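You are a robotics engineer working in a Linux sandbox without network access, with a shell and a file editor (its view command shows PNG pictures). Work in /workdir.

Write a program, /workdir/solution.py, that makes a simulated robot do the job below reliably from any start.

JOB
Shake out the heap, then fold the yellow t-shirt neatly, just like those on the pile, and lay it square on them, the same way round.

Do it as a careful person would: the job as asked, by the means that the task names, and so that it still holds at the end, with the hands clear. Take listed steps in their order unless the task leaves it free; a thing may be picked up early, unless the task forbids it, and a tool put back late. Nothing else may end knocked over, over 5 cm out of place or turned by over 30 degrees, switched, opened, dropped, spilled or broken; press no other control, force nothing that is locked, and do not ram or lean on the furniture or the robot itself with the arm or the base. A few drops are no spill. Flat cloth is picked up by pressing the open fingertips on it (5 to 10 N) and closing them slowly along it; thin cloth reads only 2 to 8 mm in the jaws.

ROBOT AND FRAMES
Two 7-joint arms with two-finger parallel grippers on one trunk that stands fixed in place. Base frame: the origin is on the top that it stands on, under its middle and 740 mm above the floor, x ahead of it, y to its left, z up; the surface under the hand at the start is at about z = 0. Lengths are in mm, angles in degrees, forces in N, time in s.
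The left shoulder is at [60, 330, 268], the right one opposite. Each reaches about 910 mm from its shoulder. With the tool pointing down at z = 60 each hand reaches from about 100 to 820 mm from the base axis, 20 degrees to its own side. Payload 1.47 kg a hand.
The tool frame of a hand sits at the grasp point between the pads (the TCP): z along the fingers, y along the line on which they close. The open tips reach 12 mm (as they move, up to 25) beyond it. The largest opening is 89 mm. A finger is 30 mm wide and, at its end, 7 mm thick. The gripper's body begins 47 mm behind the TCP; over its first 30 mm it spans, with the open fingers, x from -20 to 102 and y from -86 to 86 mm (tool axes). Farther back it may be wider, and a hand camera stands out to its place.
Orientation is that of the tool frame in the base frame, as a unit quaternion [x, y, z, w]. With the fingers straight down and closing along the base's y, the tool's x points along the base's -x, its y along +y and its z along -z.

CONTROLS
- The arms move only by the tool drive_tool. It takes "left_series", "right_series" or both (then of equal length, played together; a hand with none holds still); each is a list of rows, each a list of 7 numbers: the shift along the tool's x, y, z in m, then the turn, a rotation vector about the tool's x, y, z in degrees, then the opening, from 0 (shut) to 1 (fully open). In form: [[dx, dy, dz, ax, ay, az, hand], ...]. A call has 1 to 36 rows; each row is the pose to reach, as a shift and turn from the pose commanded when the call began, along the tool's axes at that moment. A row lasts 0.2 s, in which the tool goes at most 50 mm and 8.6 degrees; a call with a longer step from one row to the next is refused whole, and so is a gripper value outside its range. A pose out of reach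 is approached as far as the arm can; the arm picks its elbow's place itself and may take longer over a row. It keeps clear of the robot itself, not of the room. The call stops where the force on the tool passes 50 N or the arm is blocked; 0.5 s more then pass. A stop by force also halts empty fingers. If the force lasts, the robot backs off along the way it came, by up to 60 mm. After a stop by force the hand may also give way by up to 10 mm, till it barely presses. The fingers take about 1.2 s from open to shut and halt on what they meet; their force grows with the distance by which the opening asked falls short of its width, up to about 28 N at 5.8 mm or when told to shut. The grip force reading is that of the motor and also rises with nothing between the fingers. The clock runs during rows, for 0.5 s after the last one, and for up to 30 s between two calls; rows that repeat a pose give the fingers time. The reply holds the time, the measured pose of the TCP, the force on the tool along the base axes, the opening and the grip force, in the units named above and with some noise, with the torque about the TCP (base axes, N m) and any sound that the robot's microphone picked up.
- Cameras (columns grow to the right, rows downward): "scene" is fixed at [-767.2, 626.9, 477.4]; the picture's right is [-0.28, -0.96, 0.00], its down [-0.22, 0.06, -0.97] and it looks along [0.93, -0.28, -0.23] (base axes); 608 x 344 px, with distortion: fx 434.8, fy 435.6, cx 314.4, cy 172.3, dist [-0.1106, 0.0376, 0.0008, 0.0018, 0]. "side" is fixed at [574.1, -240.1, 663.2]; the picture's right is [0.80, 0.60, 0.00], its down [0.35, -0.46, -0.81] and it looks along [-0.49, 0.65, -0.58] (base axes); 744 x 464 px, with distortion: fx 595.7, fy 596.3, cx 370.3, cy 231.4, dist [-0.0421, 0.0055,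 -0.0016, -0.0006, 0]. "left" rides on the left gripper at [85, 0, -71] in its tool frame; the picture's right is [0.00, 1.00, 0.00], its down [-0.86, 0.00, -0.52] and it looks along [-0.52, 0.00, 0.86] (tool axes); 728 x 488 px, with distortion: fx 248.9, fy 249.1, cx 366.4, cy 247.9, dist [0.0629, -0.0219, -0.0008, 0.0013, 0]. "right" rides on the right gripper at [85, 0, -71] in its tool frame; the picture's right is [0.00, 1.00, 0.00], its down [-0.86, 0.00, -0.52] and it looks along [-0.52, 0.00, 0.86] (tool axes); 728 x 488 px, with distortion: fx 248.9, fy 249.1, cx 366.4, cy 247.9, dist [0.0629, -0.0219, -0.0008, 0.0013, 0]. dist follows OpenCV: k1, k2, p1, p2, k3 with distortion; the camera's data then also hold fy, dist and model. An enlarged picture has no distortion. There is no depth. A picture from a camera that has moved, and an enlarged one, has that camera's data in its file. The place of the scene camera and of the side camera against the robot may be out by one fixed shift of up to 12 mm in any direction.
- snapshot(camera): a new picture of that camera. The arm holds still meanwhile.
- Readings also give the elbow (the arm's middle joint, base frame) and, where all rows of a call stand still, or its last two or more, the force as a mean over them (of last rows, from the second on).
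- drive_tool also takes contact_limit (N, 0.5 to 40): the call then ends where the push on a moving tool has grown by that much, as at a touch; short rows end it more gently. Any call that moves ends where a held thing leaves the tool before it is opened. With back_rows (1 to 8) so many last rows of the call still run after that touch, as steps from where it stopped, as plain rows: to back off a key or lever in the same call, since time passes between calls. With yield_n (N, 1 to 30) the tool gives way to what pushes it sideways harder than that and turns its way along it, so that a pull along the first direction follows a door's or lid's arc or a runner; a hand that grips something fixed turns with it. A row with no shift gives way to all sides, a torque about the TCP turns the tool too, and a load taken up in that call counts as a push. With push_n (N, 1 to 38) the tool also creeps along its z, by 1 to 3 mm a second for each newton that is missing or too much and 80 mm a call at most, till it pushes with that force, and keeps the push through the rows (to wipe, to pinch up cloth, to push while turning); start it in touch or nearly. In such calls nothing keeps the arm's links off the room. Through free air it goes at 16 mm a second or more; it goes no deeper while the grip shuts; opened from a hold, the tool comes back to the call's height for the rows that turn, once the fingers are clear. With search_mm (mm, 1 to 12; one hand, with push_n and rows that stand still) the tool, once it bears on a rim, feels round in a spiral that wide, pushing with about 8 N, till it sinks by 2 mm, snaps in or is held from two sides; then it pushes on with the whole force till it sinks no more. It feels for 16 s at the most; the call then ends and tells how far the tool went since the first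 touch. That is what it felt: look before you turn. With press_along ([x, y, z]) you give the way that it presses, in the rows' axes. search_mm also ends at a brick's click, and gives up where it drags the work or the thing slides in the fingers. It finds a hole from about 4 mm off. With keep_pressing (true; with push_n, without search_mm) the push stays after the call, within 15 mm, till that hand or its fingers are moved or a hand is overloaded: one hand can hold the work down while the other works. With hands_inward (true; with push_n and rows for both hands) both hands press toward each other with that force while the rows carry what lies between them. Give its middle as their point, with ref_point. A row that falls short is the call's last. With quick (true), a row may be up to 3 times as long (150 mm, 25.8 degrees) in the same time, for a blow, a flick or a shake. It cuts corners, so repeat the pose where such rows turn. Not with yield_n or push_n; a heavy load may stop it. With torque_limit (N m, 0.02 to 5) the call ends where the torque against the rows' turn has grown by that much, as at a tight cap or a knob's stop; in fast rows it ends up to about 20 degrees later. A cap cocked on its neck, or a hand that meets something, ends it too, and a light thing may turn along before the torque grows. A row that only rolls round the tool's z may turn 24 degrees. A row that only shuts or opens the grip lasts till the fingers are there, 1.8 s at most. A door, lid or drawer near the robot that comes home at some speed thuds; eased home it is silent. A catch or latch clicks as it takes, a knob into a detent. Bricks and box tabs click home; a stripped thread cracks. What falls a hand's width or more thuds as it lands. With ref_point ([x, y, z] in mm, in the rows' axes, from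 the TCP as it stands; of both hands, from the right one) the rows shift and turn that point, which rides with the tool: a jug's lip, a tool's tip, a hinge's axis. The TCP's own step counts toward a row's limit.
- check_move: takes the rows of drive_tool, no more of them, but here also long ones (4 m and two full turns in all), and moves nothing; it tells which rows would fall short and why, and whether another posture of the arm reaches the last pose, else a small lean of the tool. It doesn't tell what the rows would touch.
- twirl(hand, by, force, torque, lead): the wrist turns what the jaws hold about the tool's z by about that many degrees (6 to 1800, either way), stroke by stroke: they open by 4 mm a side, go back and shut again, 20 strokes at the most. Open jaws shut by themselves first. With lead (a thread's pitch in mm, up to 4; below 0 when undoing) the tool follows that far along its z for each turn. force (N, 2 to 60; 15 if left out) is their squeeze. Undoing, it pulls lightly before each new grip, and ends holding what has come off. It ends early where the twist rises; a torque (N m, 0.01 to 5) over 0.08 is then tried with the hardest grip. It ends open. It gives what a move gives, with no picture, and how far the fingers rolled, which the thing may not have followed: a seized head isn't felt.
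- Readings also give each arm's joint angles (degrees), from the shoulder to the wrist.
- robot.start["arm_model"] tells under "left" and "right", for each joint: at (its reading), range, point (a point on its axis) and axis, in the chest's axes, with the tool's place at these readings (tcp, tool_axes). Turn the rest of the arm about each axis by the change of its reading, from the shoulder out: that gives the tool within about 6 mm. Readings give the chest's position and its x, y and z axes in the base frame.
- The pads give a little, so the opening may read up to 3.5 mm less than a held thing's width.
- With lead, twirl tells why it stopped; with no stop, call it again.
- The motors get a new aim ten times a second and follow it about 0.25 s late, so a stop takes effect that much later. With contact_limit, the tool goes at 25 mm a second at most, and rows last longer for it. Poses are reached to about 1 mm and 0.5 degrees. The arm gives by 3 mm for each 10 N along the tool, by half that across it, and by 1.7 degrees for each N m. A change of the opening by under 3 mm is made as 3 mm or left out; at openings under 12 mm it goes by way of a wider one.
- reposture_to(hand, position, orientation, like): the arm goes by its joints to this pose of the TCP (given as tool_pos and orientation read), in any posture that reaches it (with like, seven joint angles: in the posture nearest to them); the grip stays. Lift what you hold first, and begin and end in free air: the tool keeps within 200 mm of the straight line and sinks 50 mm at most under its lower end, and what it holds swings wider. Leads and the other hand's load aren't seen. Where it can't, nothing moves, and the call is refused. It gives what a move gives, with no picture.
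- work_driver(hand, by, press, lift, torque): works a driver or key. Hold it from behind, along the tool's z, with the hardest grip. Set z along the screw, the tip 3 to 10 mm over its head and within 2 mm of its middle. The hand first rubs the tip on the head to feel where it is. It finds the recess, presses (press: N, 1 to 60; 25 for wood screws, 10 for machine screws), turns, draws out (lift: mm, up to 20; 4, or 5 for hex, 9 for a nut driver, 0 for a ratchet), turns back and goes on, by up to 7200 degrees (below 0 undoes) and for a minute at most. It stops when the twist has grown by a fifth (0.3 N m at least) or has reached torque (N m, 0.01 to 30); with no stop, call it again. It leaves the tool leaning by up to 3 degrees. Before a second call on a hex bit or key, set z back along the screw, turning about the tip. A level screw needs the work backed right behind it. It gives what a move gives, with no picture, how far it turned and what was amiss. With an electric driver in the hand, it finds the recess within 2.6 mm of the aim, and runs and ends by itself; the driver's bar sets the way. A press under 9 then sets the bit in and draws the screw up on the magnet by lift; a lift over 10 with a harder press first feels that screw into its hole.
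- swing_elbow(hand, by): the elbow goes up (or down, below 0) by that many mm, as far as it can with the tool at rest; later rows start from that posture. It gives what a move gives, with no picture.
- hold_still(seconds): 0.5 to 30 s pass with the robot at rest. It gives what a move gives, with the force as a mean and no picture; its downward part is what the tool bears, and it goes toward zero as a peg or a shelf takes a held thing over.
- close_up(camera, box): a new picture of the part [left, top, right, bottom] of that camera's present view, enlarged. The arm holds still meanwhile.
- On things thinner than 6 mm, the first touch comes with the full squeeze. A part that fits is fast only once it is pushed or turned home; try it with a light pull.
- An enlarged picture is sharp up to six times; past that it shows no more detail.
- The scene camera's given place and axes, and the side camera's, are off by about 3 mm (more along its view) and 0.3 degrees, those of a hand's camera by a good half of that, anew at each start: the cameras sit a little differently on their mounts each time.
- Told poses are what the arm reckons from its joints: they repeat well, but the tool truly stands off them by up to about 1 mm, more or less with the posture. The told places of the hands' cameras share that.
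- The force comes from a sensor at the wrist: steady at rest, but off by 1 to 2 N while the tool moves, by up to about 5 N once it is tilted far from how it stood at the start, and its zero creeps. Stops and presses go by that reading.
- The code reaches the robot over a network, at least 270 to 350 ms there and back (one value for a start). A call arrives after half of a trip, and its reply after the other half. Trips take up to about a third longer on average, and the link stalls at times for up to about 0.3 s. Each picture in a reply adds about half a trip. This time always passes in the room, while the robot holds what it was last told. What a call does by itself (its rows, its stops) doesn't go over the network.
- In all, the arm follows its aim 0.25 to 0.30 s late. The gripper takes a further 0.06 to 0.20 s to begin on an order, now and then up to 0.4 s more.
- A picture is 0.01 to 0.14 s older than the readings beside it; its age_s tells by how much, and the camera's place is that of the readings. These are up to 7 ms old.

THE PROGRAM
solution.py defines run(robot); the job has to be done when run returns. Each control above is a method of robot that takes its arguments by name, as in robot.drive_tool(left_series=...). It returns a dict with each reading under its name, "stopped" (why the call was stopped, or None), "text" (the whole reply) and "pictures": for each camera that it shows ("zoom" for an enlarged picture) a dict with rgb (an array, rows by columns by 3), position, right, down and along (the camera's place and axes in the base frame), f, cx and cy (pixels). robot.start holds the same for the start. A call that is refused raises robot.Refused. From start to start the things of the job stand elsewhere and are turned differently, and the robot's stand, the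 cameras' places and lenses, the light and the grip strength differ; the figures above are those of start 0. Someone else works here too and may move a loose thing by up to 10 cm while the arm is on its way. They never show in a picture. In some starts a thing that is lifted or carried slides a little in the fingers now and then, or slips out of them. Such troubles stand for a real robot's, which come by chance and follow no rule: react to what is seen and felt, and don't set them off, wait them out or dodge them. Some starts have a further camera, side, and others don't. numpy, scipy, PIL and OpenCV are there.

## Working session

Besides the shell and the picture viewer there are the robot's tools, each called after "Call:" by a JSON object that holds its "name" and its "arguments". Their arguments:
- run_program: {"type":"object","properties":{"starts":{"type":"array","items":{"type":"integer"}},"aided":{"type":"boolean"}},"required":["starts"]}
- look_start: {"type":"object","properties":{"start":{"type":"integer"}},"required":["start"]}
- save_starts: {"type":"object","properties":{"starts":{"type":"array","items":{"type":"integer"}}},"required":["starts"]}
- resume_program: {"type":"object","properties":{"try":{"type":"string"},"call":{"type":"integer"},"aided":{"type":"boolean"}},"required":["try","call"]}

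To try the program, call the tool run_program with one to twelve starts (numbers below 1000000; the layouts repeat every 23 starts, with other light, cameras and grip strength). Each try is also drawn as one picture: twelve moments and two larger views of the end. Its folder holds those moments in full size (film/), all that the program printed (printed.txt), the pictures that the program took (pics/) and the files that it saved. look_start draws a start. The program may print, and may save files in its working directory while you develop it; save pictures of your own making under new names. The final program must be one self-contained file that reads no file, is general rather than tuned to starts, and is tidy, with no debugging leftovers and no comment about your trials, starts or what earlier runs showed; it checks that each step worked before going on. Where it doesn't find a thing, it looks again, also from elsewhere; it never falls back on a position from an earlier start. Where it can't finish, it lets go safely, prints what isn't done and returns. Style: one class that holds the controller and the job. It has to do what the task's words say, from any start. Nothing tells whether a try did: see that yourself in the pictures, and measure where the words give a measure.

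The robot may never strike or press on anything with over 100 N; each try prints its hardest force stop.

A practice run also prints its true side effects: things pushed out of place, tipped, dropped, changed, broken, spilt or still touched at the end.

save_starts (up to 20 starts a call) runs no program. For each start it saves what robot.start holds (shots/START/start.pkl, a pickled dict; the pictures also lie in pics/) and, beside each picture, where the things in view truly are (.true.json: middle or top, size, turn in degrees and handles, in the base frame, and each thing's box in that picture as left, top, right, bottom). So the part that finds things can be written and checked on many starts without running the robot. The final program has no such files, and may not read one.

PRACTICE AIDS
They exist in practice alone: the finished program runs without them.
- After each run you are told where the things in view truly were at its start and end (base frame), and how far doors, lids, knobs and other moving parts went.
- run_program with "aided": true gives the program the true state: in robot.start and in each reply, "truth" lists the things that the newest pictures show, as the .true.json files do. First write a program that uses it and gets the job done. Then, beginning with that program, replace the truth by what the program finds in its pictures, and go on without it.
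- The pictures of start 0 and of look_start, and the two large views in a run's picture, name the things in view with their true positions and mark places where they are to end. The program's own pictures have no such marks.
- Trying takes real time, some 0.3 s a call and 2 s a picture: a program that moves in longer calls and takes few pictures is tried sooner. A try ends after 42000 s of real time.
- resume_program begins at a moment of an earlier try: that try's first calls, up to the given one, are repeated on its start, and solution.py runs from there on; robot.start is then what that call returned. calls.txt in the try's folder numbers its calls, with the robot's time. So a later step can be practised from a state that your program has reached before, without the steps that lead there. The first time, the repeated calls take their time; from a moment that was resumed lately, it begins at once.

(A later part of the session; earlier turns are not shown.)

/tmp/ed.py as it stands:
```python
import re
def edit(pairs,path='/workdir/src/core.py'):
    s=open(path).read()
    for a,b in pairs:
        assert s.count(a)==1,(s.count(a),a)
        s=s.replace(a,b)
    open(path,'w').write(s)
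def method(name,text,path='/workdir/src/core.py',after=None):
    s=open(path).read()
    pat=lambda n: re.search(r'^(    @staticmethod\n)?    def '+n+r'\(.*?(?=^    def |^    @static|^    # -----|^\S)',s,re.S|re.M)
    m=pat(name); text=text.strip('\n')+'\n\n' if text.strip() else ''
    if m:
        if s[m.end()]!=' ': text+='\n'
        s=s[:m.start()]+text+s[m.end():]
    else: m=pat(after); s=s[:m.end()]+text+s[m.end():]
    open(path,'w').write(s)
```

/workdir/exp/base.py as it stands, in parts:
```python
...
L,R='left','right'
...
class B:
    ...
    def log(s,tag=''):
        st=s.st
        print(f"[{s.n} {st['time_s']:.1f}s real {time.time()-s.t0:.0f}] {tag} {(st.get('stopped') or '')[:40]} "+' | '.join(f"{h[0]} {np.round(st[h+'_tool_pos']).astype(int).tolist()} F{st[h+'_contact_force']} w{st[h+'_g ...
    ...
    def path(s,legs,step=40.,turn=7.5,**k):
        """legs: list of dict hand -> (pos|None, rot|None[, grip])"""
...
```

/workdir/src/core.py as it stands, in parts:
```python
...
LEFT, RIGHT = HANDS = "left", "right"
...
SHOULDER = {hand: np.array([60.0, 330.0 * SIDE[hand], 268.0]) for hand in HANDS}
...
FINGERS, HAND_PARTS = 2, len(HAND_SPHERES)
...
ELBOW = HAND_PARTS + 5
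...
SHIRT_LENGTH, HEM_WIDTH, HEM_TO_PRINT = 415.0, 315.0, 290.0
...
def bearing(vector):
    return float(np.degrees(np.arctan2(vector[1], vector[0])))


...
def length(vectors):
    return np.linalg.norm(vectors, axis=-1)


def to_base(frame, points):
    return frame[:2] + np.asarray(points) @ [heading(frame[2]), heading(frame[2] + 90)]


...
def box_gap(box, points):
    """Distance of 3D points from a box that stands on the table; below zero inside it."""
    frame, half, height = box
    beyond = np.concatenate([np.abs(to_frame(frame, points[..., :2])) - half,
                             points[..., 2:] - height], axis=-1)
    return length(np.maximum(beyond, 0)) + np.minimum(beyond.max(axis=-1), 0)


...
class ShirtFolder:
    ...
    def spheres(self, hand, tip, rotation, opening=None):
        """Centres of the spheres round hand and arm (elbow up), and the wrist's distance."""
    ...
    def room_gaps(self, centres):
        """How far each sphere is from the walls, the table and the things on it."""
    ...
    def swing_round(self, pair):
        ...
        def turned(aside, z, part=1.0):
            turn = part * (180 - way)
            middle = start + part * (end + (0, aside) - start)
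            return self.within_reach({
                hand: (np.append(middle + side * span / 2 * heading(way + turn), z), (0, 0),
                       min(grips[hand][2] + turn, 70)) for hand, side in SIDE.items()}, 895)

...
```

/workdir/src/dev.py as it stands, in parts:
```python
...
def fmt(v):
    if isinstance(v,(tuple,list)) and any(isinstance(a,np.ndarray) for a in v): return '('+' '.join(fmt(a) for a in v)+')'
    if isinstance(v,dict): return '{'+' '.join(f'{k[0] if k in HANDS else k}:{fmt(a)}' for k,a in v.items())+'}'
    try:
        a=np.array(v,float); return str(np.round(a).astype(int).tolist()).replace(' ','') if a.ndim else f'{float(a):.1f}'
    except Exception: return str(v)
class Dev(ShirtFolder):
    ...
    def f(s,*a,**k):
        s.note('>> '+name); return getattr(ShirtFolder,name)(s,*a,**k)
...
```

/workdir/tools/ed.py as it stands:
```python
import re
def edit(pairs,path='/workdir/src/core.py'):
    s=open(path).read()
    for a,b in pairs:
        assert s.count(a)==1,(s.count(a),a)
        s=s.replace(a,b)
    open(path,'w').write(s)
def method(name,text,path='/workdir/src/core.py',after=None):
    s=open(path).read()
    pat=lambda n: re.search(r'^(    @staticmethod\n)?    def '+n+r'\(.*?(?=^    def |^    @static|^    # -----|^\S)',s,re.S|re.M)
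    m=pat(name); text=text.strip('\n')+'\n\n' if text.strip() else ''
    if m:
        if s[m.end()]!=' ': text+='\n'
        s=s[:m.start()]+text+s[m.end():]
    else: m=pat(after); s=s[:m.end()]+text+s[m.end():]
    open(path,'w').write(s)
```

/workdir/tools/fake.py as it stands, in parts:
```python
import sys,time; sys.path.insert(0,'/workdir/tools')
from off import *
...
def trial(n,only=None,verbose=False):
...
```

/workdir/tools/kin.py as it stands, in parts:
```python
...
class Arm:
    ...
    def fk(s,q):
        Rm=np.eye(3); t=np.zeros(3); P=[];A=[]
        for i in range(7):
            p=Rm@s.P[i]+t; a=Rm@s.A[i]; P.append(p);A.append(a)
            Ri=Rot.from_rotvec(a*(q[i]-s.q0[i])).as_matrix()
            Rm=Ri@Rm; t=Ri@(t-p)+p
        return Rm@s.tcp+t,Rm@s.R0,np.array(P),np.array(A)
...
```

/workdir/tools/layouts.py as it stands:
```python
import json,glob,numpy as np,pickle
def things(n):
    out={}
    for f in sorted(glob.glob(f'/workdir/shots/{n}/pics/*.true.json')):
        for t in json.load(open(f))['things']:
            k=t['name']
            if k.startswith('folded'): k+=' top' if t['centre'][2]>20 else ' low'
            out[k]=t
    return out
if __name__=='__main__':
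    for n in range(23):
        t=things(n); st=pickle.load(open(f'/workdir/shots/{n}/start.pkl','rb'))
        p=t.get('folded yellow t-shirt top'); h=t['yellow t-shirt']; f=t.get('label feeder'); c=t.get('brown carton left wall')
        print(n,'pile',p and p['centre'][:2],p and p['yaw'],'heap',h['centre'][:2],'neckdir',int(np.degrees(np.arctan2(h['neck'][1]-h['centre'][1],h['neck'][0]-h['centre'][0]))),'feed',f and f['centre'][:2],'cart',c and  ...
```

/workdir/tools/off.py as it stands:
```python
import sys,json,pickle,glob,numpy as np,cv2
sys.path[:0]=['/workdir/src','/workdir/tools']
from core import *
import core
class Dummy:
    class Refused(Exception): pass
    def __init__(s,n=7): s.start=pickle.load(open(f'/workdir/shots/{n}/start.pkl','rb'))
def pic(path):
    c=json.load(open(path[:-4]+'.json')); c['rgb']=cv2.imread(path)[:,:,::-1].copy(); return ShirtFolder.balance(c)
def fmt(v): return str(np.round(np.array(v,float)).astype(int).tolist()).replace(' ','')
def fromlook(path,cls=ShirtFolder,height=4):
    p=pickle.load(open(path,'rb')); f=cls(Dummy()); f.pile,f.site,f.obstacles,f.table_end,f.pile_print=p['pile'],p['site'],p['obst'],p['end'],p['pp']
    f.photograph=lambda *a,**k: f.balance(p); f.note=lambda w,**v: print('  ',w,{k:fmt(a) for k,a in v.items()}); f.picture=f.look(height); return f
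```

```bash
cd /workdir; cat > /tmp/e.py <<'EOF'
import sys; sys.path.insert(0,'/workdir/tools')
from ed import *
edit([("middle = start + part * (end + (0, aside) - start)","middle = start + part * (end + (z / 8, aside) - start)")])
EOF
python /tmp/e.py
python tools/fake.py 6,9,12,21,3 swing,swingN,swingB;  python tools/fake.py 7 stack v | tail -5; python tools/fake.py $(seq -s, 0 22) stack | grep -B1 '!!'
```

```text
6 site [220,275,10] pile [338,601,0]
 swing 26s cpu1.1 apart  56 room  17 el 168 reach 186-521 lean  7 j6  29 j7  76 p  0/ 0 | room   7 el 205 reach 371-628 lean 64 j6   8 j7  39 p 30/ 0 
 swingN 27s cpu1.2 apart  48 room  28 el 174 reach 182-521 lean 25 j6  29 j7 101 p 25/ 1 | room   9 el 226 reach 371-628 lean 64 j6   8 j7 104 p  0/ 0 
 swingB 25s cpu1.1 apart  56 room  38 el 174 reach 188-523 lean  7 j6  22 j7  76 p  0/ 0 | room  12 el 226 reach 371-628 lean 64 j6   8 j7  24 p 18/ 0 
9 site [210,40,16] pile [325,374,7]
 swing 25s cpu1.0 apart  33 room  46 el  -6 reach 270-553 lean 14 j6  25 j7 103 p  0/ 0 | room   9 el 228 reach 371-628 lean 34 j6  45 j7 111 p  0/ 0 
 swingN 26s cpu1.0 apart  25 room  41 el  -6 reach 202-553 lean 32 j6  25 j7 103 p 18/ 1 | room   6 el 281 reach 228-628 lean 34 j6  22 j7  81 p  0/ 0 
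 swingB 24s cpu0.9 apart  36 room  36 el   0 reach 202-554 lean 15 j6  26 j7 102 p  5/ 1 | room   6 el 281 reach 371-628 lean 34 j6  45 j7  25 p  0/ 0 
12 site [180,20,18] pile [371,363,8]
 swing 25s cpu1.0 apart  27 room  40 el -11 reach 264-545 lean 20 j6  25 j7 107 p  0/ 0 | room   3 el 262 reach 371-628 lean 29 j6  41 j7  89 p  0/ 0 
 swingN 26s cpu1.0 apart  20 room  44 el -11 reach 195-545 lean 34 j6  25 j7  62 p 16/ 0 | room  10 el 300 reach 197-628 lean 29 j6  22 j7  81 p  0/ 0 
 swingB 24s cpu1.0 apart  29 room  35 el -15 reach 210-546 lean 21 j6  25 j7 107 p 16/ 0 | room  10 el 300 reach 371-628 lean 29 j6  41 j7  24 p  0/ 0 
21 site [190,65,10] pile [349,379,-6]
 swing 25s cpu1.0 apart  30 room  47 el -13 reach 269-547 lean 18 j6  25 j7 106 p  0/ 0 | room   1 el 266 reach 371-628 lean 29 j6  42 j7 116 p  0/ 0 
 swingN 26s cpu1.0 apart  24 room  29 el -13 reach 210-547 lean 36 j6  25 j7 106 p 25/ 1 | room  10 el 294 reach 226-628 lean 29 j6  22 j7  94 p  0/ 0 
 swingB 24s cpu0.9 apart  33 room  36 el  -4 reach 192-548 lean 18 j6  25 j7 106 p  5/ 1 | room  10 el 294 reach 371-628 lean 29 j6  42 j7  32 p  0/ 0 
3 site [210,50,14] pile [277,376,5]
 swing 25s cpu0.9 apart  33 room  39 el  -6 reach 270-553 lean 14 j6  25 j7 103 p  0/ 0 | room   8 el 232 reach 371-628 lean 34 j6  44 j7 113 p  0/ 0 
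 swingN 26s cpu1.0 apart  27 room  41 el  -6 reach 197-553 lean 32 j6  25 j7 103 p 18/ 1 | room  11 el 284 reach 232-628 lean 34 j6  22 j7  84 p  0/ 0 
 swingB 24s cpu0.9 apart  31 room  36 el  -4 reach 204-554 lean 15 j6  26 j7 103 p  5/ 1 | room  11 el 284 reach 371-628 lean 34 j6  44 j7  27 p  0/ 0 
     repo 439 [398,285,190] 15>-76 room185 el159 re305 j6 57 [350,-300,300] 0>-90 room257 el419 re371 j6 83
     repo 45 [398,285,190] 15>-76 room185 el159 re305 j6 57 [442,110,190] 15>104 room137 el412 re501 j6 54
     row 84 [398,285,158] 15>-76 room161 el162 re287 j6 51 [442,110,158] 15>104 room111 el407 re491 j6 49
     row 84 [398,285,127] 15>-76 room130 el165 re272 j6 44 [442,110,127] 15>104 room79 el400 re483 j6 45
     row 84 [398,285,95] 15>-76 room100 el169 re260 j6 37 [442,110,95] 15>104 room48 el392 re476 j6 40
7 site [230,150,14] pile [365,474,1]
 stack  2s cpu0.2 apart  45 room  90 el 159 reach 260-414 lean 15 j6  37 j7  26 p -1/-1 | room  48 el 392 reach 371-501 lean 15 j6  40 j7  29 p -1/-1 !!no room for the right arm
8 site [230,150,14] pile [246,481,-4]
 stack  2s cpu0.1 apart  45 room  83 el 159 reach 260-381 lean 15 j6  37 j7  45 p -1/-1 | room  48 el 392 reach 371-501 lean 15 j6  40 j7  29 p -1/-1 !!no room for the right arm
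--
13 site [230,150,14] pile [251,484,-5]
 stack  2s cpu0.1 apart  45 room  82 el 159 reach 260-382 lean 15 j6  37 j7  44 p -1/-1 | room  48 el 392 reach 371-501 lean 15 j6  40 j7  29 p -1/-1 !!no room for the right arm
```

```bash
cd /workdir; cat > /tmp/t.py <<'EOF'
import sys; sys.path.insert(0,'/workdir/tools')
from fake import *
g=ShirtFolder.guard
def guard(s,rows):
    try: g(s,rows)
    except s.Setback as e:
        for row in rows:
            tip,rot=row[RIGHT][:2]; c,_=s.spheres(RIGHT,tip,rot); gp=s.room_gaps(c)[0,:HAND_PARTS]; z=rot.apply([0,0,1])
            print(fmt(tip),fmt(gp),round(np.degrees(np.arccos(-z[2]))),round(bearing(z)),s.opening)
        print([(fmt(o[0]),fmt(o[1])) for o in s.obstacles])
        raise
ShirtFolder.guard=guard
trial(7,['stack'])
EOF
python /tmp/t.py; grep -h survey runs/04[56]_start{8,13,76,71}/log.txt 2>/dev/null| cut -c1-260; python tools/chain.py stack | cut -c1-220
```

```text
7 site [230,150,14] pile [365,474,1]
[442,110,83] [21,78,37,101,81,99,122,65,102,134,171,213] 17 77 {'left': 48, 'right': 48}
[442,110,71] [19,75,23,94,75,87,109,55,88,119,156,198] 21 58 {'left': 48, 'right': 48}
[442,110,58] [19,74,9,89,69,78,99,44,75,105,142,184] 27 46 {'left': 48, 'right': 48}
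[442,110,46] [20,75,-2,86,60,74,93,34,64,94,130,172] 34 39 {'left': 48, 'right': 48}
[442,110,34] [21,75,-3,78,50,66,87,29,56,86,122,163] 41 34 {'left': 48, 'right': 48}
[442,110,22] [22,76,2,59,41,38,57,30,54,82,118,154] 48 31 {'left': 48, 'right': 48}
[('[526,-30,0]', '[60,80]'), ('[498,-30,0]', '[60,58]'), ('[327,-270,0]', '[97,170]')]
 stack  2s cpu0.2 apart  45 room  90 el 159 reach 260-414 lean 15 j6  37 j7  26 p -1/-1 | room  48 el 392 reach 371-501 lean 15 j6  40 j7  29 p -1/-1 !!no room for the right arm
[10 17s r17] # survey end=[715,636] pile=([245,483,-2] [108,89] 37.7) mark=[223,486,-1] site=[230,155,14] obst=([526,-29,0] [62,84] 78.0) ([498,-29,0] [62,62] 78.0) ([328,-248,0] [98,152] 8.0)
[10 19s r17] # survey end=[720,630] pile=([254,484,-4] [108,90] 34.4) mark=[231,487,-3] site=[230,150,14] obst=([532,-33,0] [60,82] 78.0) ([504,-33,0] [60,60] 78.0) ([330,-249,0] [100,151] 8.0)
[10 18s r17] # survey end=[712,631] pile=([362,474,1] [108,89] 33.8) mark=[339,475,3] site=[230,150,14] obst=([528,-30,0] [62,82] 78.0) ([500,-30,0] [62,60] 78.0) ([328,-248,0] [98,152] 8.0)
[10 19s r18] # survey end=[713,635] pile=([266,492,-2] [107,89] 36.6) mark=[243,495,-1] site=[230,165,12] obst=([528,-25,0] [62,81] 78.0) ([500,-25,0] [62,59] 78.0) ([328,-246,0] [98,154] 8.0)
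42  0 732 stack [4,4] apart  29 hands  76 elbow 251 j2 -41 room  -0 own 102 re 191-410 lean 29 p 15 | room  15 own 192 re 371-627 lean 42 p 15
42  2 631 stack [-3,17] apart  13 hands  45 elbow 158 j2 -52 room  -7 own 139 re 185-384 lean 49 p 15 | room  17 own 192 re 338-627 lean 69 p 24
42  3 532 stack [4,4] apart  -2 hands  -2 elbow  11 j2 -59 room  -9 own  95 re 186-371 lean 55 p 15 | room  17 own 132 re 232-573 lean 63 p 39
42  4 738 stack [7,7] apart  34 hands  65 elbow 234 j2 -35 room   7 own 172 re 242-424 lean 15 p 15 | room   0 own 192 re 371-628 lean 56 p 39
42  7 629 stack [5,5] apart  47 hands  65 elbow 139 j2 -42 room   5 own 130 re 183-415 lean 18 p 15 | room   9 own 192 re 329-628 lean 35 p 35
42  9 534 stack [-5,15] apart  42 hands  56 elbow  18 j2 -51 room   7 own 111 re 191-383 lean 15 p 15 | room   7 own 192 re 300-606 lean 21 p 21
45  1 742 stack [-1,-1] apart  26 hands  53 elbow 253 j2 -39 room   6 own 151 re 254-414 lean 15 p 15 | room   3 own 192 re 371-628 lean 46 p 16
45 11 533 stack [0,0] apart  28 hands  62 elbow   9 j2 -58 room   7 own  89 re 185-372 lean 21 p 17 | room  19 own 192 re 278-587 lean 15 p 15
45 13 630 stack [9,29] apart  28 hands  54 elbow 143 j2 -53 room   2 own 150 re 206-382 lean 15 p 15 | room   0 own 192 re 371-627 lean 24 p 24
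45 16 580 stack [9,9] apart  29 hands  44 elbow  76 j2 -52 room   7 own 127 re 188-382 lean 18 p 15 | room  -3 own 172 re 296-627 lean 51 p 51 no room for the right arm['[375,213,15]', '[437,28,20]']
45 16 580 stack [5,5] apart  41 hands  48 elbow  65 j2 -52 room   4 own 123 re 186-382 lean 15 p 15 | room   6 own 192 re 371-625 lean 20 p 15
45 20 533 stack [2,2] apart  38 hands  54 elbow  20 j2 -51 room   3 own 115 re 186-383 lean 15 p 15 | room   7 own 192 re 300-599 lean 25 p 25
45 21 536 stack [5,5] apart  32 hands  42 elbow   9 j2 -45 room   8 own 141 re 188-394 lean 15 p 15 | room  18 own 192 re 359-604 lean 15 p 15
45 22 734 stack [1,1] apart  28 hands  71 elbow 244 j2 -41 room   7 own 143 re 252-410 lean 15 p 15 | room   5 own 192 re 371-629 lean 43 p 34
```

```bash
cd /workdir; cat > /tmp/e.py <<'EOF'
import sys; sys.path.insert(0,'/workdir/tools')
from ed import *
method('choose_site','''
    def choose_site(self):
        """The frame, from collar to hem, in which the spread shirt and the hands have the most room."""
        half = HEM_WIDTH / 2
        cloth = [(u, side * (half - (SHIRT_LENGTH - u) / 20))
                 for u in np.linspace(40, SHIRT_LENGTH, 14) for side in np.linspace(-1, 1, 7)]
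        cloth += [(u, side * 195) for u in (70, 110, 150) for side in (-1, 1)]
        # Where the hands will hang the shirt, lift its collar, and take its sleeve and its hem.
        hands = (-15, 134), (-38, 70), (75, 150), (387, -142)
        origins = np.array(list(itertools.product(range(180, 271, 5), range(-50, 351, 5))))
        best = -np.inf, None
        for angle in range(-10, 36, 2):
            frame = np.array([0, 0, angle])
            points = origins[:, None] + to_base(frame, cloth)
            low = np.concatenate([points, np.zeros_like(points[..., :1])], axis=-1)
            gaps = np.min([box_gap((place, size, 1e3), low) + 20 * (height < 20)
                           for place, size, height in self.obstacles + [self.pile]], axis=0)
            gap = np.minimum(gaps, (self.table_end - (35, 60) - points).min(axis=-1)).min(axis=1)
            hanger, collar, sleeve, hem = origins + to_base(frame, hands)[:, None]
            score = np.minimum(gap, 10) + np.minimum(gap, 30) / 4 - abs(angle - 9) / 2
            score -= np.maximum(116 - length(hanger - SHOULDER[LEFT][:2]), 0) / 2
            score -= np.maximum(110 - length(collar - SHOULDER[LEFT][:2]), 0) / 2
            score -= np.maximum(length(sleeve - SHOULDER[RIGHT][:2]) - 700, 0) / 8
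            score -= np.maximum(hem[:, 0] + 110 - self.table_end[0], 0) / 5
            score -= np.abs(origins[:, 0] - 205) / 20
            if score.max() > best[0]:
                best = score.max(), np.append(origins[score.argmax()], angle)
        return best[1].astype(float)
''')
EOF
python /tmp/e.py
python tools/fake.py $(seq -s, 0 22) site; echo; python tools/fake.py 7,9,14,12 all
```

```text
0 [220,265,10] [235,574,8] ; 1 [215,255,12] [231,581,0] ; 2 [210,165,10] [266,489,-3] ; 3 [195,55,12] [277,376,5] ; 4 [220,265,10] [289,577,10] ; 5 [210,155,12] [318,478,2] ; 6 [215,280,8] [338,601,0] ; 7 [210,140,16] [365,474,1] ; 8 [190,115,24] [246,481,-4] ; 9 [185,40,14] [325,374,7] ; 10 [220,265,10] [177,584,-6] ; 11 [195,60,10] [282,375,5] ; 12 [180,20,18] [371,363,8] ; 13 [190,115,24] [251,484,-5] ; 14 [190,105,12] [251,435,-6] ; 15 [185,40,14] [325,370,3] ; 16 [190,105,12] [297,431,3] ; 17 [215,245,14] [329,574,10] ; 18 [190,55,12] [270,380,0] ; 19 [190,65,10] [367,390,2] ; 20 [190,45,14] [320,371,-1] ; 21 [190,65,10] [349,379,-6] ; 22 [220,265,10] [208,573,7] ; 
7 site [210,140,16] pile [365,474,1]
 heap  22s cpu0.4 apart 254 room  19 el  51 reach 184-626 lean 11 j6  22 j7  54 p  0/ 0 | room 257 el 419 reach 371-371 lean  0 j6  83 j7   6 p  0/ 0 
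 tip   23s cpu0.4 apart 187 room   9 el 107 reach 397-625 lean 10 j6  26 j7  65 p  0/ 0 | room 257 el 419 reach 371-371 lean  0 j6  83 j7   6 p  0/ 0 
 diag  26s cpu1.0 apart  79 room  18 el 102 reach 187-621 lean 20 j6  38 j7 106 p  0/ 0 | room  21 el 362 reach 326-628 lean 34 j6  30 j7  73 p  0/ 0 
 slv   29s cpu1.0 apart   6 room  27 el  91 reach 186-621 lean 32 j6  45 j7 171 p 32/ 1 | room  21 el 254 reach 326-628 lean 34 j6  30 j7 112 p  0/ 0 
 hemL  26s cpu1.0 apart   6 room  21 el  92 reach 319-527 lean 20 j6  18 j7 117 p  0/ 0 | room  27 el 239 reach 371-627 lean 21 j6  34 j7  68 p 11/11 
 hemR  26s cpu1.0 apart  25 room  14 el  92 reach 336-527 lean 20 j6  18 j7 117 p  5/ 0 | room  27 el 239 reach 318-627 lean 20 j6  26 j7  68 p  0/ 0 
 hemN  26s cpu1.0 apart  34 room  33 el  51 reach 187-527 lean 32 j6  18 j7 168 p 32/ 1 | room  27 el 240 reach 311-627 lean 20 j6  26 j7  68 p  0/ 0 
 hem   25s cpu1.0 apart  77 room  33 el  94 reach 335-527 lean 20 j6  18 j7 117 p  0/ 0 | room  12 el 233 reach 371-627 lean 20 j6  48 j7  25 p 11/ 0 
 swing 26s cpu1.0 apart  73 room  46 el  72 reach 203-529 lean  0 j6  23 j7  93 p  0/ 0 | room   6 el 216 reach 371-629 lean 47 j6  26 j7  73 p 22/ 1 
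 swingN 27s cpu1.1 apart  73 room  21 el  10 reach 186-529 lean 29 j6  23 j7  93 p 29/ 1 | room   6 el 267 reach 311-629 lean 47 j6  26 j7  90 p  0/ 0 
 swingA 26s cpu1.0 apart  55 room  57 el  72 reach 203-529 lean  0 j6  23 j7  93 p  0/ 0 | room  11 el 267 reach 371-629 lean 47 j6  26 j7 162 p  0/ 0 
 swingB 24s cpu0.9 apart  70 room  34 el  75 reach 192-530 lean 11 j6  23 j7  93 p 11/ 2 | room   6 el 263 reach 371-629 lean 47 j6  26 j7  31 p  0/ 0 
 hemS  26s cpu1.0 apart  13 room  23 el  92 reach 336-527 lean 20 j6  18 j7 117 p  0/ 0 | room  27 el 239 reach 355-627 lean 20 j6  29 j7  68 p  0/ 0 
 right 16s cpu0.6 apart  26 room  10 el  15 reach 413-522 lean 50 j6  11 j7  71 p  7/ 0 | room  19 el 236 reach 316-623 lean 50 j6  13 j7  49 p 11/ 1 
 left  16s cpu0.6 apart  29 room  11 el 116 reach 420-551 lean 50 j6  34 j7  43 p  0/ 0 | room  23 el 267 reach 359-609 lean 50 j6 -19 j7  58 p  0/ 0 
 half  21s cpu0.8 apart   5 room   7 el  16 reach 169-533 lean 43 j6  42 j7 144 p 31/ 2 | room   7 el 239 reach 325-628 lean 30 j6  13 j7 115 p 18/ 4 
 stack 46s cpu1.1 apart  45 room   8 el 116 reach 189-414 lean 15 j6  16 j7  42 p 15/15 | room   4 el 239 reach 352-628 lean 39 j6 -25 j7  68 p 39/14 
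9 site [185,40,14] pile [325,374,7]
 heap  21s cpu0.4 apart 182 room  40 el   7 reach 208-626 lean 16 j6  22 j7  67 p  0/ 0 | room 257 el 419 reach 371-371 lean  0 j6  83 j7   6 p  0/ 0 
 tip   23s cpu0.4 apart 103 room  11 el  47 reach 414-628 lean 15 j6  35 j7  73 p  0/ 0 | room 257 el 419 reach 371-371 lean  0 j6  83 j7   6 p  0/ 0 
 diag  26s cpu1.0 apart 139 room  36 el   5 reach 187-596 lean 20 j6  38 j7 138 p  0/ 0 | room  51 el 379 reach 235-628 lean 21 j6  23 j7  79 p  0/ 0 
 slv   29s cpu0.9 apart  13 room  44 el   1 reach 187-596 lean 28 j6  44 j7 158 p 25/ 0 | room  51 el 336 reach 235-628 lean 21 j6  27 j7 117 p  0/ 0 
 hemL  26s cpu1.0 apart  12 room  21 el -15 reach 310-528 lean 41 j6  18 j7 140 p  0/ 0 | room  15 el 310 reach 371-596 lean 20 j6  33 j7  72 p  0/ 0 
 hemR  26s cpu1.0 apart  28 room  14 el -15 reach 333-528 lean 41 j6  18 j7 140 p  5/ 1 | room  15 el 310 reach 218-596 lean 20 j6  22 j7  72 p  0/ 0 
 hemN  26s cpu1.0 apart  34 room  46 el -16 reach 195-528 lean 41 j6  18 j7 155 p 20/ 2 | room  13 el 310 reach 209-595 lean 20 j6  22 j7  72 p  0/ 0 
 hem   25s cpu1.0 apart  47 room  53 el -16 reach 332-528 lean 41 j6  18 j7 139 p  0/ 0 | room  13 el 265 reach 371-595 lean 20 j6  33 j7  73 p  0/ 0 
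 swing 25s cpu1.0 apart  30 room  57 el -16 reach 270-547 lean 18 j6  25 j7 107 p  0/ 0 | room   0 el 265 reach 371-628 lean 29 j6  41 j7  92 p  0/ 0 
 swingN 26s cpu1.0 apart  14 room  41 el -16 reach 188-547 lean 35 j6  25 j7 107 p 18/ 1 | room   8 el 299 reach 209-628 lean 29 j6  22 j7  87 p  0/ 0 
 swingA 26s cpu0.9 apart  30 room  57 el -16 reach 270-547 lean 18 j6  25 j7 107 p  0/ 0 | room   8 el 299 reach 371-628 lean 29 j6  30 j7 133 p  0/ 0 
 swingB 24s cpu0.9 apart  28 room  35 el -14 reach 186-548 lean 20 j6  25 j7 107 p  5/ 1 | room   8 el 299 reach 371-628 lean 29 j6  41 j7  28 p  0/ 0 
 hemS  26s cpu1.0 apart  13 room  10 el -15 reach 333-528 lean 41 j6  18 j7 140 p  0/ 0 | room  15 el 310 reach 253-596 lean 20 j6  23 j7  72 p  0/ 0 
 right 16s cpu0.7 apart  28 room  15 el  10 reach 391-570 lean 47 j6 -11 j7  79 p  0/ 0 | room  12 el 331 reach 267-541 lean 50 j6  23 j7  67 p  0/ 0 
 left  15s cpu0.6 apart  30 room  23 el  55 reach 403-583 lean 50 j6  32 j7  53 p  0/ 0 | room  22 el 358 reach 263-506 lean 50 j6 -26 j7  59 p  0/ 0 
 half  21s cpu0.8 apart   5 room  14 el   3 reach 183-529 lean 43 j6  28 j7 137 p 11/ 3 | room   7 el 230 reach 224-626 lean 34 j6  16 j7 113 p  7/ 2 
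 stack 44s cpu1.0 apart  42 room   9 el   8 reach 187-384 lean 15 j6  10 j7  35 p 15/15 | room   7 el 321 reach 347-611 lean 15 j6  15 j7  61 p 15/14 
14 site [190,105,12] pile [251,435,-6]
 heap  21s cpu0.4 apart 235 room  31 el  14 reach 195-624 lean 11 j6  28 j7  62 p 10/ 0 | room 257 el 419 reach 371-371 lean  0 j6  83 j7   6 p  0/ 0 
 tip   23s cpu0.4 apart 160 room   9 el  62 reach 400-627 lean  7 j6  34 j7  71 p  0/ 0 | room 257 el 419 reach 371-371 lean  0 j6  83 j7   6 p  0/ 0 
 diag  26s cpu1.0 apart  98 room  25 el  61 reach 185-613 lean 18 j6  38 j7 121 p  0/ 0 | room  52 el 370 reach 272-627 lean 25 j6  27 j7  72 p  0/ 0 
 slv   29s cpu1.0 apart  12 room  34 el  27 reach 182-613 lean 34 j6  45 j7 163 p 34/ 2 | room  52 el 307 reach 272-627 lean 25 j6  28 j7 111 p  0/ 0 
 hemL  26s cpu1.1 apart  13 room  53 el   7 reach 314-526 lean 20 j6  18 j7 125 p  0/ 0 | room  16 el 293 reach 371-620 lean 20 j6  37 j7  67 p  5/ 1 
 hemR  26s cpu1.0 apart  27 room  14 el   7 reach 332-526 lean 20 j6  18 j7 125 p  5/ 1 | room  16 el 293 reach 268-620 lean 20 j6  23 j7  67 p  0/ 0 
 hemN  27s cpu1.0 apart  17 room  53 el   8 reach 177-526 lean 30 j6  18 j7 166 p 30/ 1 | room  14 el 294 reach 264-620 lean 20 j6  23 j7  67 p  0/ 0 
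 hem   25s cpu1.0 apart  75 room  53 el   8 reach 332-526 lean 20 j6  18 j7 124 p  0/ 0 | room  14 el 242 reach 371-620 lean 20 j6  38 j7  68 p  0/ 0 
 swing 25s cpu1.0 apart  42 room  53 el  14 reach 227-533 lean  5 j6  23 j7 102 p  0/ 0 | room   4 el 242 reach 371-628 lean 35 j6  46 j7  98 p  0/ 0 
 swingN 27s cpu1.0 apart  50 room  21 el   8 reach 190-533 lean 29 j6  23 j7 102 p 29/ 1 | room   7 el 275 reach 264-628 lean 35 j6  23 j7  95 p  0/ 0 
 swingA 26s cpu0.9 apart  50 room  57 el  14 reach 227-533 lean  5 j6  23 j7 102 p  0/ 0 | room   7 el 275 reach 371-628 lean 35 j6  34 j7 140 p  0/ 0 
 swingB 24s cpu0.9 apart  48 room  39 el  17 reach 192-534 lean 10 j6  23 j7 102 p 10/ 2 | room   7 el 275 reach 371-628 lean 35 j6  45 j7  33 p  0/ 0 
 hemS  26s cpu1.0 apart  13 room  13 el   7 reach 332-526 lean 20 j6  18 j7 125 p  0/ 0 | room  16 el 293 reach 308-620 lean 20 j6  25 j7  67 p  0/ 0 
 right 16s cpu0.6 apart  25 room  16 el   9 reach 406-548 lean 45 j6   8 j7  73 p  0/ 0 | room  11 el 263 reach 310-610 lean 50 j6  25 j7  68 p  0/ 0 
 left  16s cpu0.6 apart  30 room  23 el  86 reach 413-558 lean 50 j6  33 j7  46 p  0/ 0 | room  23 el 310 reach 307-570 lean 50 j6 -27 j7  62 p  0/ 0 
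 half  22s cpu0.9 apart  11 room   7 el -21 reach 163-532 lean 43 j6  39 j7 147 p 28/ 6 | room   7 el 229 reach 295-626 lean 34 j6  16 j7 120 p 13/ 1 
 stack 46s cpu1.1 apart  27 room   5 el  83 reach 184-372 lean 30 j6  14 j7  53 p 15/15 | room   4 el 284 reach 371-617 lean 20 j6  23 j7  81 p 15/15 
12 site [180,20,18] pile [371,363,8]
 heap  22s cpu0.4 apart 168 room  54 el   8 reach 214-624 lean 18 j6  22 j7  68 p  0/ 0 | room 257 el 419 reach 371-371 lean  0 j6  83 j7   6 p  0/ 0 
 tip   23s cpu0.4 apart  91 room  28 el  51 reach 404-628 lean 16 j6  33 j7  72 p  0/ 0 | room 257 el 419 reach 371-371 lean  0 j6  83 j7   6 p  0/ 0 
 diag  26s cpu0.9 apart 139 room  40 el   1 reach 186-578 lean 22 j6  36 j7 146 p  0/ 0 | room  44 el 388 reach 236-628 lean 21 j6  23 j7  82 p  0/ 0 
 slv   28s cpu0.9 apart  12 room  40 el   1 reach 186-578 lean 28 j6  44 j7 164 p 20/ 2 | room  44 el 342 reach 236-628 lean 21 j6  27 j7 121 p  0/ 0 
 hemL  26s cpu0.9 apart   9 room  21 el -12 reach 296-533 lean 38 j6  17 j7 159 p  0/ 0 | room  20 el 309 reach 358-594 lean 20 j6  33 j7  75 p  0/ 0 
 hemR  26s cpu1.0 apart  18 room  14 el -12 reach 319-533 lean 38 j6  17 j7 159 p  5/ 0 | room  20 el 309 reach 211-594 lean 20 j6  22 j7  75 p  0/ 0 
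 hemN  26s cpu0.9 apart  23 room  21 el -12 reach 189-532 lean 38 j6  16 j7 161 p 15/ 1 | room  20 el 309 reach 197-594 lean 20 j6  22 j7  75 p  0/ 0 
 hem   25s cpu1.0 apart  22 room  27 el -12 reach 318-532 lean 38 j6  16 j7 159 p  0/ 0 | room  20 el 262 reach 371-594 lean 20 j6  33 j7  76 p  0/ 0 
 swing 25s cpu1.0 apart  27 room  40 el -11 reach 264-545 lean 20 j6  25 j7 107 p  0/ 0 | room   3 el 262 reach 371-628 lean 29 j6  41 j7  89 p  0/ 0 
 swingN 26s cpu1.0 apart  20 room  44 el -11 reach 195-545 lean 34 j6  25 j7  62 p 16/ 0 | room  10 el 300 reach 197-628 lean 29 j6  22 j7  81 p  0/ 0 
 swingA 25s cpu1.0 apart  27 room  57 el -11 reach 264-545 lean 20 j6  25 j7 107 p  0/ 0 | room  10 el 300 reach 369-628 lean 29 j6  30 j7 127 p  0/ 0 
 swingB 24s cpu1.0 apart  29 room  35 el -15 reach 210-546 lean 21 j6  25 j7 107 p 16/ 0 | room  10 el 300 reach 371-628 lean 29 j6  41 j7  24 p  0/ 0 
 hemS  26s cpu1.0 apart  13 room  16 el -12 reach 319-533 lean 38 j6  17 j7 159 p  0/ 0 | room  20 el 309 reach 242-594 lean 20 j6  22 j7  75 p  0/ 0 
 right 16s cpu0.7 apart  46 room   9 el  14 reach 375-562 lean 47 j6 -16 j7  53 p  0/ 0 | room  18 el 350 reach 263-509 lean 50 j6  23 j7  49 p  0/ 0 
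 left  16s cpu0.7 apart  35 room  23 el  57 reach 396-577 lean 50 j6  32 j7  56 p  0/ 0 | room  23 el 371 reach 259-494 lean 50 j6 -21 j7  56 p  0/ 0 
 half  21s cpu0.9 apart  -1 room   6 el   8 reach 185-499 lean 43 j6  24 j7 153 p  4/ 2 | room   9 el 221 reach 236-623 lean 34 j6  17 j7 107 p  7/ 2 
 stack 44s cpu1.1 apart  43 room  17 el   8 reach 184-402 lean 15 j6   7 j7  42 p 15/15 | room   5 el 297 reach 346-626 lean 15 j6  17 j7  55 p 14/13 
```

```bash
cd /workdir; cat tools/elb.py; cat tools/kin.py | head -50
```

```text
import sys,re,glob; sys.path.insert(0,'/workdir/tools')
from off import *
from kin import Arm
A={h:Arm(h) for h in HANDS}; f=ShirtFolder(Dummy()); thr=float(sys.argv[2])
for d in sorted(glob.glob(f'/workdir/runs/{sys.argv[1]}_start*'),key=lambda d:int(d.split('start')[1])):
    L=open(d+'/log.txt').read().split('\n'); act=''; wall=None; out=[]
    for l in L:
        m=re.search(r'survey end=\[(\d+),(\d+)',l)
        if m: wall=int(m[2])
        m=re.search(r'# >> (\w+)',l)
        if m: act=m[1].replace('shake_','')
        m=re.search(r'^\[(\d+) .*w[\d.]+ (\[[-\d,]+\]) (\[[-\d,]+\]) (\w+)(.*)',l)
        if m and wall:
            q=np.radians(eval(m[2])); t,R,P,_=A[LEFT].fk(q); tip=t+R[:,2]*23
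            c,reach=f.spheres(LEFT,tip,Rotation.from_matrix(R)); gap=wall-P[3][1]
            if gap<thr: out.append(f"  {m[1]} {act} {m[4][:3]} {fmt(tip)} t{np.degrees(np.arccos(-R[2,2])):.0f}>{bearing(R[:,2]):.0f} q{m[2]} gap{gap:.0f} model{wall-c[0,ELBOW,1]:.0f} x{P[3][0]:.0f}"+(' BLOCK' if 'blocked' in m[5] else ''))
    print(d.split('start')[1],wall,len(out)); print('\n'.join(out[:int(sys.argv[3])]))
import numpy as np,pickle,sys
from scipy.spatial.transform import Rotation as Rot
sys.path.insert(0,'/workdir/exp')
from base import down
ST=pickle.load(open('/workdir/shots/7/start.pkl','rb'))
class Arm:
    def __init__(s,h,st=ST):
        m=st['arm_model'][h]; s.q0=np.radians(m['at']); s.lim=np.radians(m['range'])
        s.P=np.array(m['point'])+[0,0,268]; s.A=np.array(m['axis']); s.A/=np.linalg.norm(s.A,axis=1)[:,None]
        s.tcp=np.array(m['tcp'])+[0,0,268]; s.R0=Rot.from_matrix(np.array(m['tool_axes']).T).as_matrix()
    def fk(s,q):
        Rm=np.eye(3); t=np.zeros(3); P=[];A=[]
        for i in range(7):
            p=Rm@s.P[i]+t; a=Rm@s.A[i]; P.append(p);A.append(a)
            Ri=Rot.from_rotvec(a*(q[i]-s.q0[i])).as_matrix()
            Rm=Ri@Rm; t=Ri@(t-p)+p
        return Rm@s.tcp+t,Rm@s.R0,np.array(P),np.array(A)
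    def ik(s,p,R,q,it=60):
        q=q.copy(); R=R.as_matrix()
        for _ in range(it):
            t,Rm,P,A=s.fk(q)
            e=np.r_[(p-t)/300,Rot.from_matrix(R@Rm.T).as_rotvec()]
            J=np.vstack([np.cross(A,t-P).T/300,A.T])
            Ji=J.T@np.linalg.inv(J@J.T+1e-3*np.eye(6))
            mid=s.lim.mean(1); half=(s.lim[:,1]-s.lim[:,0])/2
            g=-((q-mid)/half)**9*0.1-0.2*q*np.array([0,0,1,0,.5,0,0])
            dq=Ji@e+(np.eye(7)-np.linalg.pinv(J)@J)@g
            q=np.clip(q+dq*min(1,0.3/np.abs(dq).max()),s.lim[:,0],s.lim[:,1])
        t,Rm,P,A=s.fk(q)
        return q,np.linalg.norm(p-t),np.degrees(Rot.from_matrix(R@Rm.T).magnitude()),P
    def solve(s,p,R,sg):
        best=None; p=np.array(p,float); hd=np.arctan2(p[1]-s.P[0][1],p[0]-60)*(-1 if sg>0 else 1)
        for q6 in (80,0,-50):
            for q7 in (0,):
                q=np.radians([0,0,0,100,0,q6,q7]); q[0]=hd
                r=s.ik(p,R,q,80); c=r[1]+r[2]+abs(r[0][2])+abs(r[0][4])
                if best is None or c<best[0]: best=(c,r)
        return best[1]
if __name__=='__main__':
    np.set_printoptions(precision=0,suppress=True,linewidth=200)
    for h in ['left','right']:
        a=Arm(h); print(h,a.fk(np.zeros(7))[2],a.fk(np.zeros(7))[0],a.fk(np.zeros(7))[1])
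    a=Arm('left'); print(a.fk(np.radians([-70.0, -37.6, 39.5, 65.5, 39.4, 119.1, 174.2]))[0])
    a=Arm('right'); print(a.fk(np.radians([101.4, -115.8, -39.6, 143.6, -53.5, 93.5, -175.3]))[0])
```

```bash
cd /workdir; cat > /tmp/t.py <<'EOF'
import sys,re,glob; sys.path.insert(0,'/workdir/tools')
from off import *
from kin import Arm
A=Arm(LEFT); f=ShirtFolder(Dummy())
def st(l):
    m=re.search(r'w[\d.]+ (\[[-\d,]+\]) (\[[-\d,]+\]) ',l); q=np.radians(eval(m[1])); t,R,P,_=A.fk(q); tip=t+R[:,2]*23
    c,_=f.spheres(LEFT,tip,Rotation.from_matrix(R)); al=R[:,2]; fl=tip-270*al-SHOULDER[LEFT]; rad=fl*[1,1,0]/length(fl[:2])
    return tip,al@rad,-np.cross(rad,al)[2],P[3][1],c[0,ELBOW-1,1],c[0,ELBOW,1],m[1]
rows=[]
for d in sorted(glob.glob('/workdir/runs/04[256]_start*')):
    L=open(d+'/log.txt').read().split('\n')
    for i,l in enumerate(L):
        if '>> fold_side' in l:
            j=next((k for k in range(i,min(i+15,len(L))) if 'push_n' in L[k]),None)
            if j is None: continue
            if ' drive' not in L[j+1]: continue
            a,b=st(L[j]),st(L[j+1])
            if b[0][1]>a[0][1]: rows.append((a[0][0],f"{d[15:]:12} pinch{fmt(a[0])} fw{a[1]:.2f} st{a[3]-a[4]:4.0f} {a[6]:30} end fw{b[1]:.2f} in{b[2]:.2f} stray{b[3]-b[4]:4.0f} model{b[5]-b[4]:4.0f} y{b[3]:.0f} {b[6]} {'BLOCK' if 'blocked' in L[j+1] else ''}"))
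for r in sorted(rows): print(r[1])
EOF
python /tmp/t.py
```

```text
46_start81   pinch[566,24,4] fw0.00 st  -2 [32,38,-1,98,1,44,77]          end fw0.30 in0.57 stray  82 model 100 y371 [-23,34,46,127,58,12,2] 
46_start69   pinch[576,240,1] fw0.00 st   2 [9,28,1,116,-1,36,26]          end fw-0.04 in0.70 stray  10 model 137 y403 [-27,29,15,122,58,46,-46] 
45_start11   pinch[582,4,9] fw0.02 st   0 [32,41,0,92,0,46,73]           end fw0.24 in0.66 stray  95 model 130 y389 [-25,41,45,120,52,18,1] 
42_start0    pinch[583,257,5] fw0.00 st   2 [7,28,1,115,-1,37,28]          end fw-0.00 in0.71 stray -66 model 138 y328 [7,29,-23,122,75,59,-52] 
45_start18   pinch[603,17,6] fw0.00 st  -2 [31,44,-1,87,0,49,63]          end fw0.13 in0.69 stray  66 model 141 y362 [-15,42,33,109,45,32,3] 
42_start9    pinch[604,16,-3] fw-0.02 st  -2 [31,46,-1,85,0,50,74]          end fw0.29 in0.64 stray  98 model 128 y379 [-21,45,45,115,47,15,8] 
46_start88   pinch[605,-1,9] fw0.02 st  -2 [32,45,-1,85,1,49,66]          end fw0.18 in0.55 stray  51 model 101 y341 [-10,36,29,114,40,26,14] 
46_start83   pinch[605,76,2] fw-0.00 st   0 [25,40,0,95,0,45,58]           end fw0.05 in0.64 stray  49 model 127 y374 [-18,38,27,111,42,37,2] 
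46_start83   pinch[610,52,9] fw0.02 st   2 [26,41,1,92,-1,46,69]          end fw0.15 in0.70 stray  81 model 138 y401 [-28,39,40,118,49,27,0] 
46_start75   pinch[614,213,4] fw0.00 st   2 [11,34,1,105,-1,41,52]         end fw-0.05 in0.71 stray  42 model 144 y427 [-32,38,25,111,45,45,-7] 
46_start78   pinch[616,1,3] fw0.07 st  -3 [33,45,-2,87,-2,44,77]         end fw0.26 in0.58 stray  84 model 109 y376 [-21,40,41,118,42,16,14] 
46_start79   pinch[616,205,-1] fw0.07 st   1 [13,33,0,109,-2,34,55]         end fw-0.06 in0.71 stray  41 model 143 y430 [-33,38,25,110,44,46,-7] 
45_start21   pinch[617,8,10] fw0.02 st   0 [30,46,0,83,0,50,70]           end fw0.20 in0.67 stray  85 model 136 y381 [-21,43,40,114,47,23,5] 
45_start16   pinch[617,56,5] fw0.00 st  -2 [27,43,-1,89,1,48,68]          end fw0.17 in0.68 stray  73 model 136 y389 [-24,39,37,116,51,27,0] 
46_start72   pinch[619,7,6] fw0.02 st  -2 [31,47,-1,82,0,50,69]          end fw0.20 in0.60 stray  68 model 116 y365 [-17,39,35,114,42,24,10] 
45_start17   pinch[620,242,4] fw0.00 st   2 [8,34,1,105,-1,41,65]          end fw0.11 in0.70 stray  30 model 137 y414 [-32,31,24,121,63,36,-12] 
42_start4    pinch[620,203,6] fw0.00 st   5 [11,35,2,103,-2,42,53]         end fw-0.06 in0.71 stray  47 model 145 y430 [-33,39,27,110,43,45,-5] 
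46_start75   pinch[622,234,1] fw0.14 st  -4 [15,31,-4,114,-10,27,58]       end fw-0.07 in0.71 stray  57 model 146 y444 [-36,42,30,106,37,46,-4] 
45_start1    pinch[626,234,0] fw0.05 st  -6 [15,34,-4,107,-6,36,60]        end fw-0.00 in0.71 stray  47 model 144 y427 [-32,39,27,110,45,42,-5] 
45_start22   pinch[627,215,10] fw0.07 st  -1 [15,33,-2,107,-8,36,62]        end fw-0.00 in0.71 stray  52 model 143 y432 [-34,39,29,111,44,41,-3] 
42_start2    pinch[630,93,3] fw0.07 st  -3 [25,40,-2,96,-2,40,64]         end fw0.10 in0.71 stray  69 model 145 y396 [-24,42,34,109,44,34,2] 
42_start0    pinch[630,233,3] fw0.14 st  -9 [17,32,-6,112,-8,28,60]        end fw-0.01 in0.71 stray  54 model 146 y429 [-32,41,29,108,42,42,-3] 
42_start3    pinch[632,-9,12] fw0.09 st  -3 [33,47,-2,82,-2,46,77]         end fw0.29 in0.65 stray 101 model 132 y385 [-22,47,45,112,43,16,11] 
45_start8    pinch[632,114,7] fw0.09 st   1 [21,38,0,99,-2,38,66]          end fw0.11 in0.70 stray  72 model 140 y414 [-30,40,36,114,46,31,0] 
45_start20   pinch[636,63,7] fw0.04 st  -8 [31,44,-5,88,-5,46,81]         end fw0.31 in0.64 stray 104 model 125 y405 [-28,45,47,116,47,13,10] 
46_start79   pinch[638,231,8] fw0.32 st -10 [19,30,-9,120,-18,12,44]       end fw0.07 in0.72 stray 155 model 146 y540 [-63,56,58,117,4,25,-10] 
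46_start71   pinch[639,136,9] fw0.35 st -27 [37,34,-18,116,-24,11,64]      end fw0.12 in0.70 stray 184 model 139 y540 [-60,61,61,119,-14,21,12] 
42_start19   pinch[640,-5,8] fw0.04 st  -3 [34,51,-3,75,-5,52,83]         end fw0.36 in0.61 stray 110 model 121 y387 [-22,50,47,111,35,10,21] 
42_start7    pinch[641,123,8] fw0.05 st  -6 [25,40,-4,95,-6,42,74]         end fw0.17 in0.69 stray  79 model 137 y415 [-31,40,39,116,49,26,2] 
45_start16   pinch[642,77,7] fw0.26 st -17 [37,38,-12,105,-17,23,57]      end fw0.28 in0.67 stray 164 model 134 y476 [-43,57,57,118,4,10,1] 
45_start13   pinch[646,120,7] fw0.27 st -18 [33,36,-12,109,-17,20,54]      end fw0.12 in0.70 stray 147 model 142 y491 [-48,54,55,114,9,24,-4] 
46_start73   pinch[647,199,20] fw0.45 st  28 [-1,30,12,124,-5,0,23]         end fw0.15 in0.67 stray 165 model 132 y540 [-63,56,59,119,-6,20,-6] 
46_start71   pinch[648,129,15] fw0.36 st -19 [34,34,-15,114,-28,12,64]      end fw0.26 in0.70 stray 203 model 139 y549 [-61,65,61,123,-27,10,16] 
46_start76   pinch[648,129,15] fw0.36 st -19 [34,34,-15,114,-28,12,66]      end fw0.31 in0.68 stray 180 model 136 y515 [-53,59,59,125,3,3,-3] 
46_start78   pinch[649,22,14] fw0.36 st -16 [40,40,-12,103,-21,17,67]      end fw0.49 in0.55 stray 161 model 100 y440 [-35,53,54,121,-20,-4,30] BLOCK
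46_start72   pinch[652,11,15] fw0.41 st -10 [36,40,-8,104,-16,12,62]       end fw0.43 in0.60 stray 166 model 115 y444 [-35,57,56,118,-14,1,25] BLOCK
```

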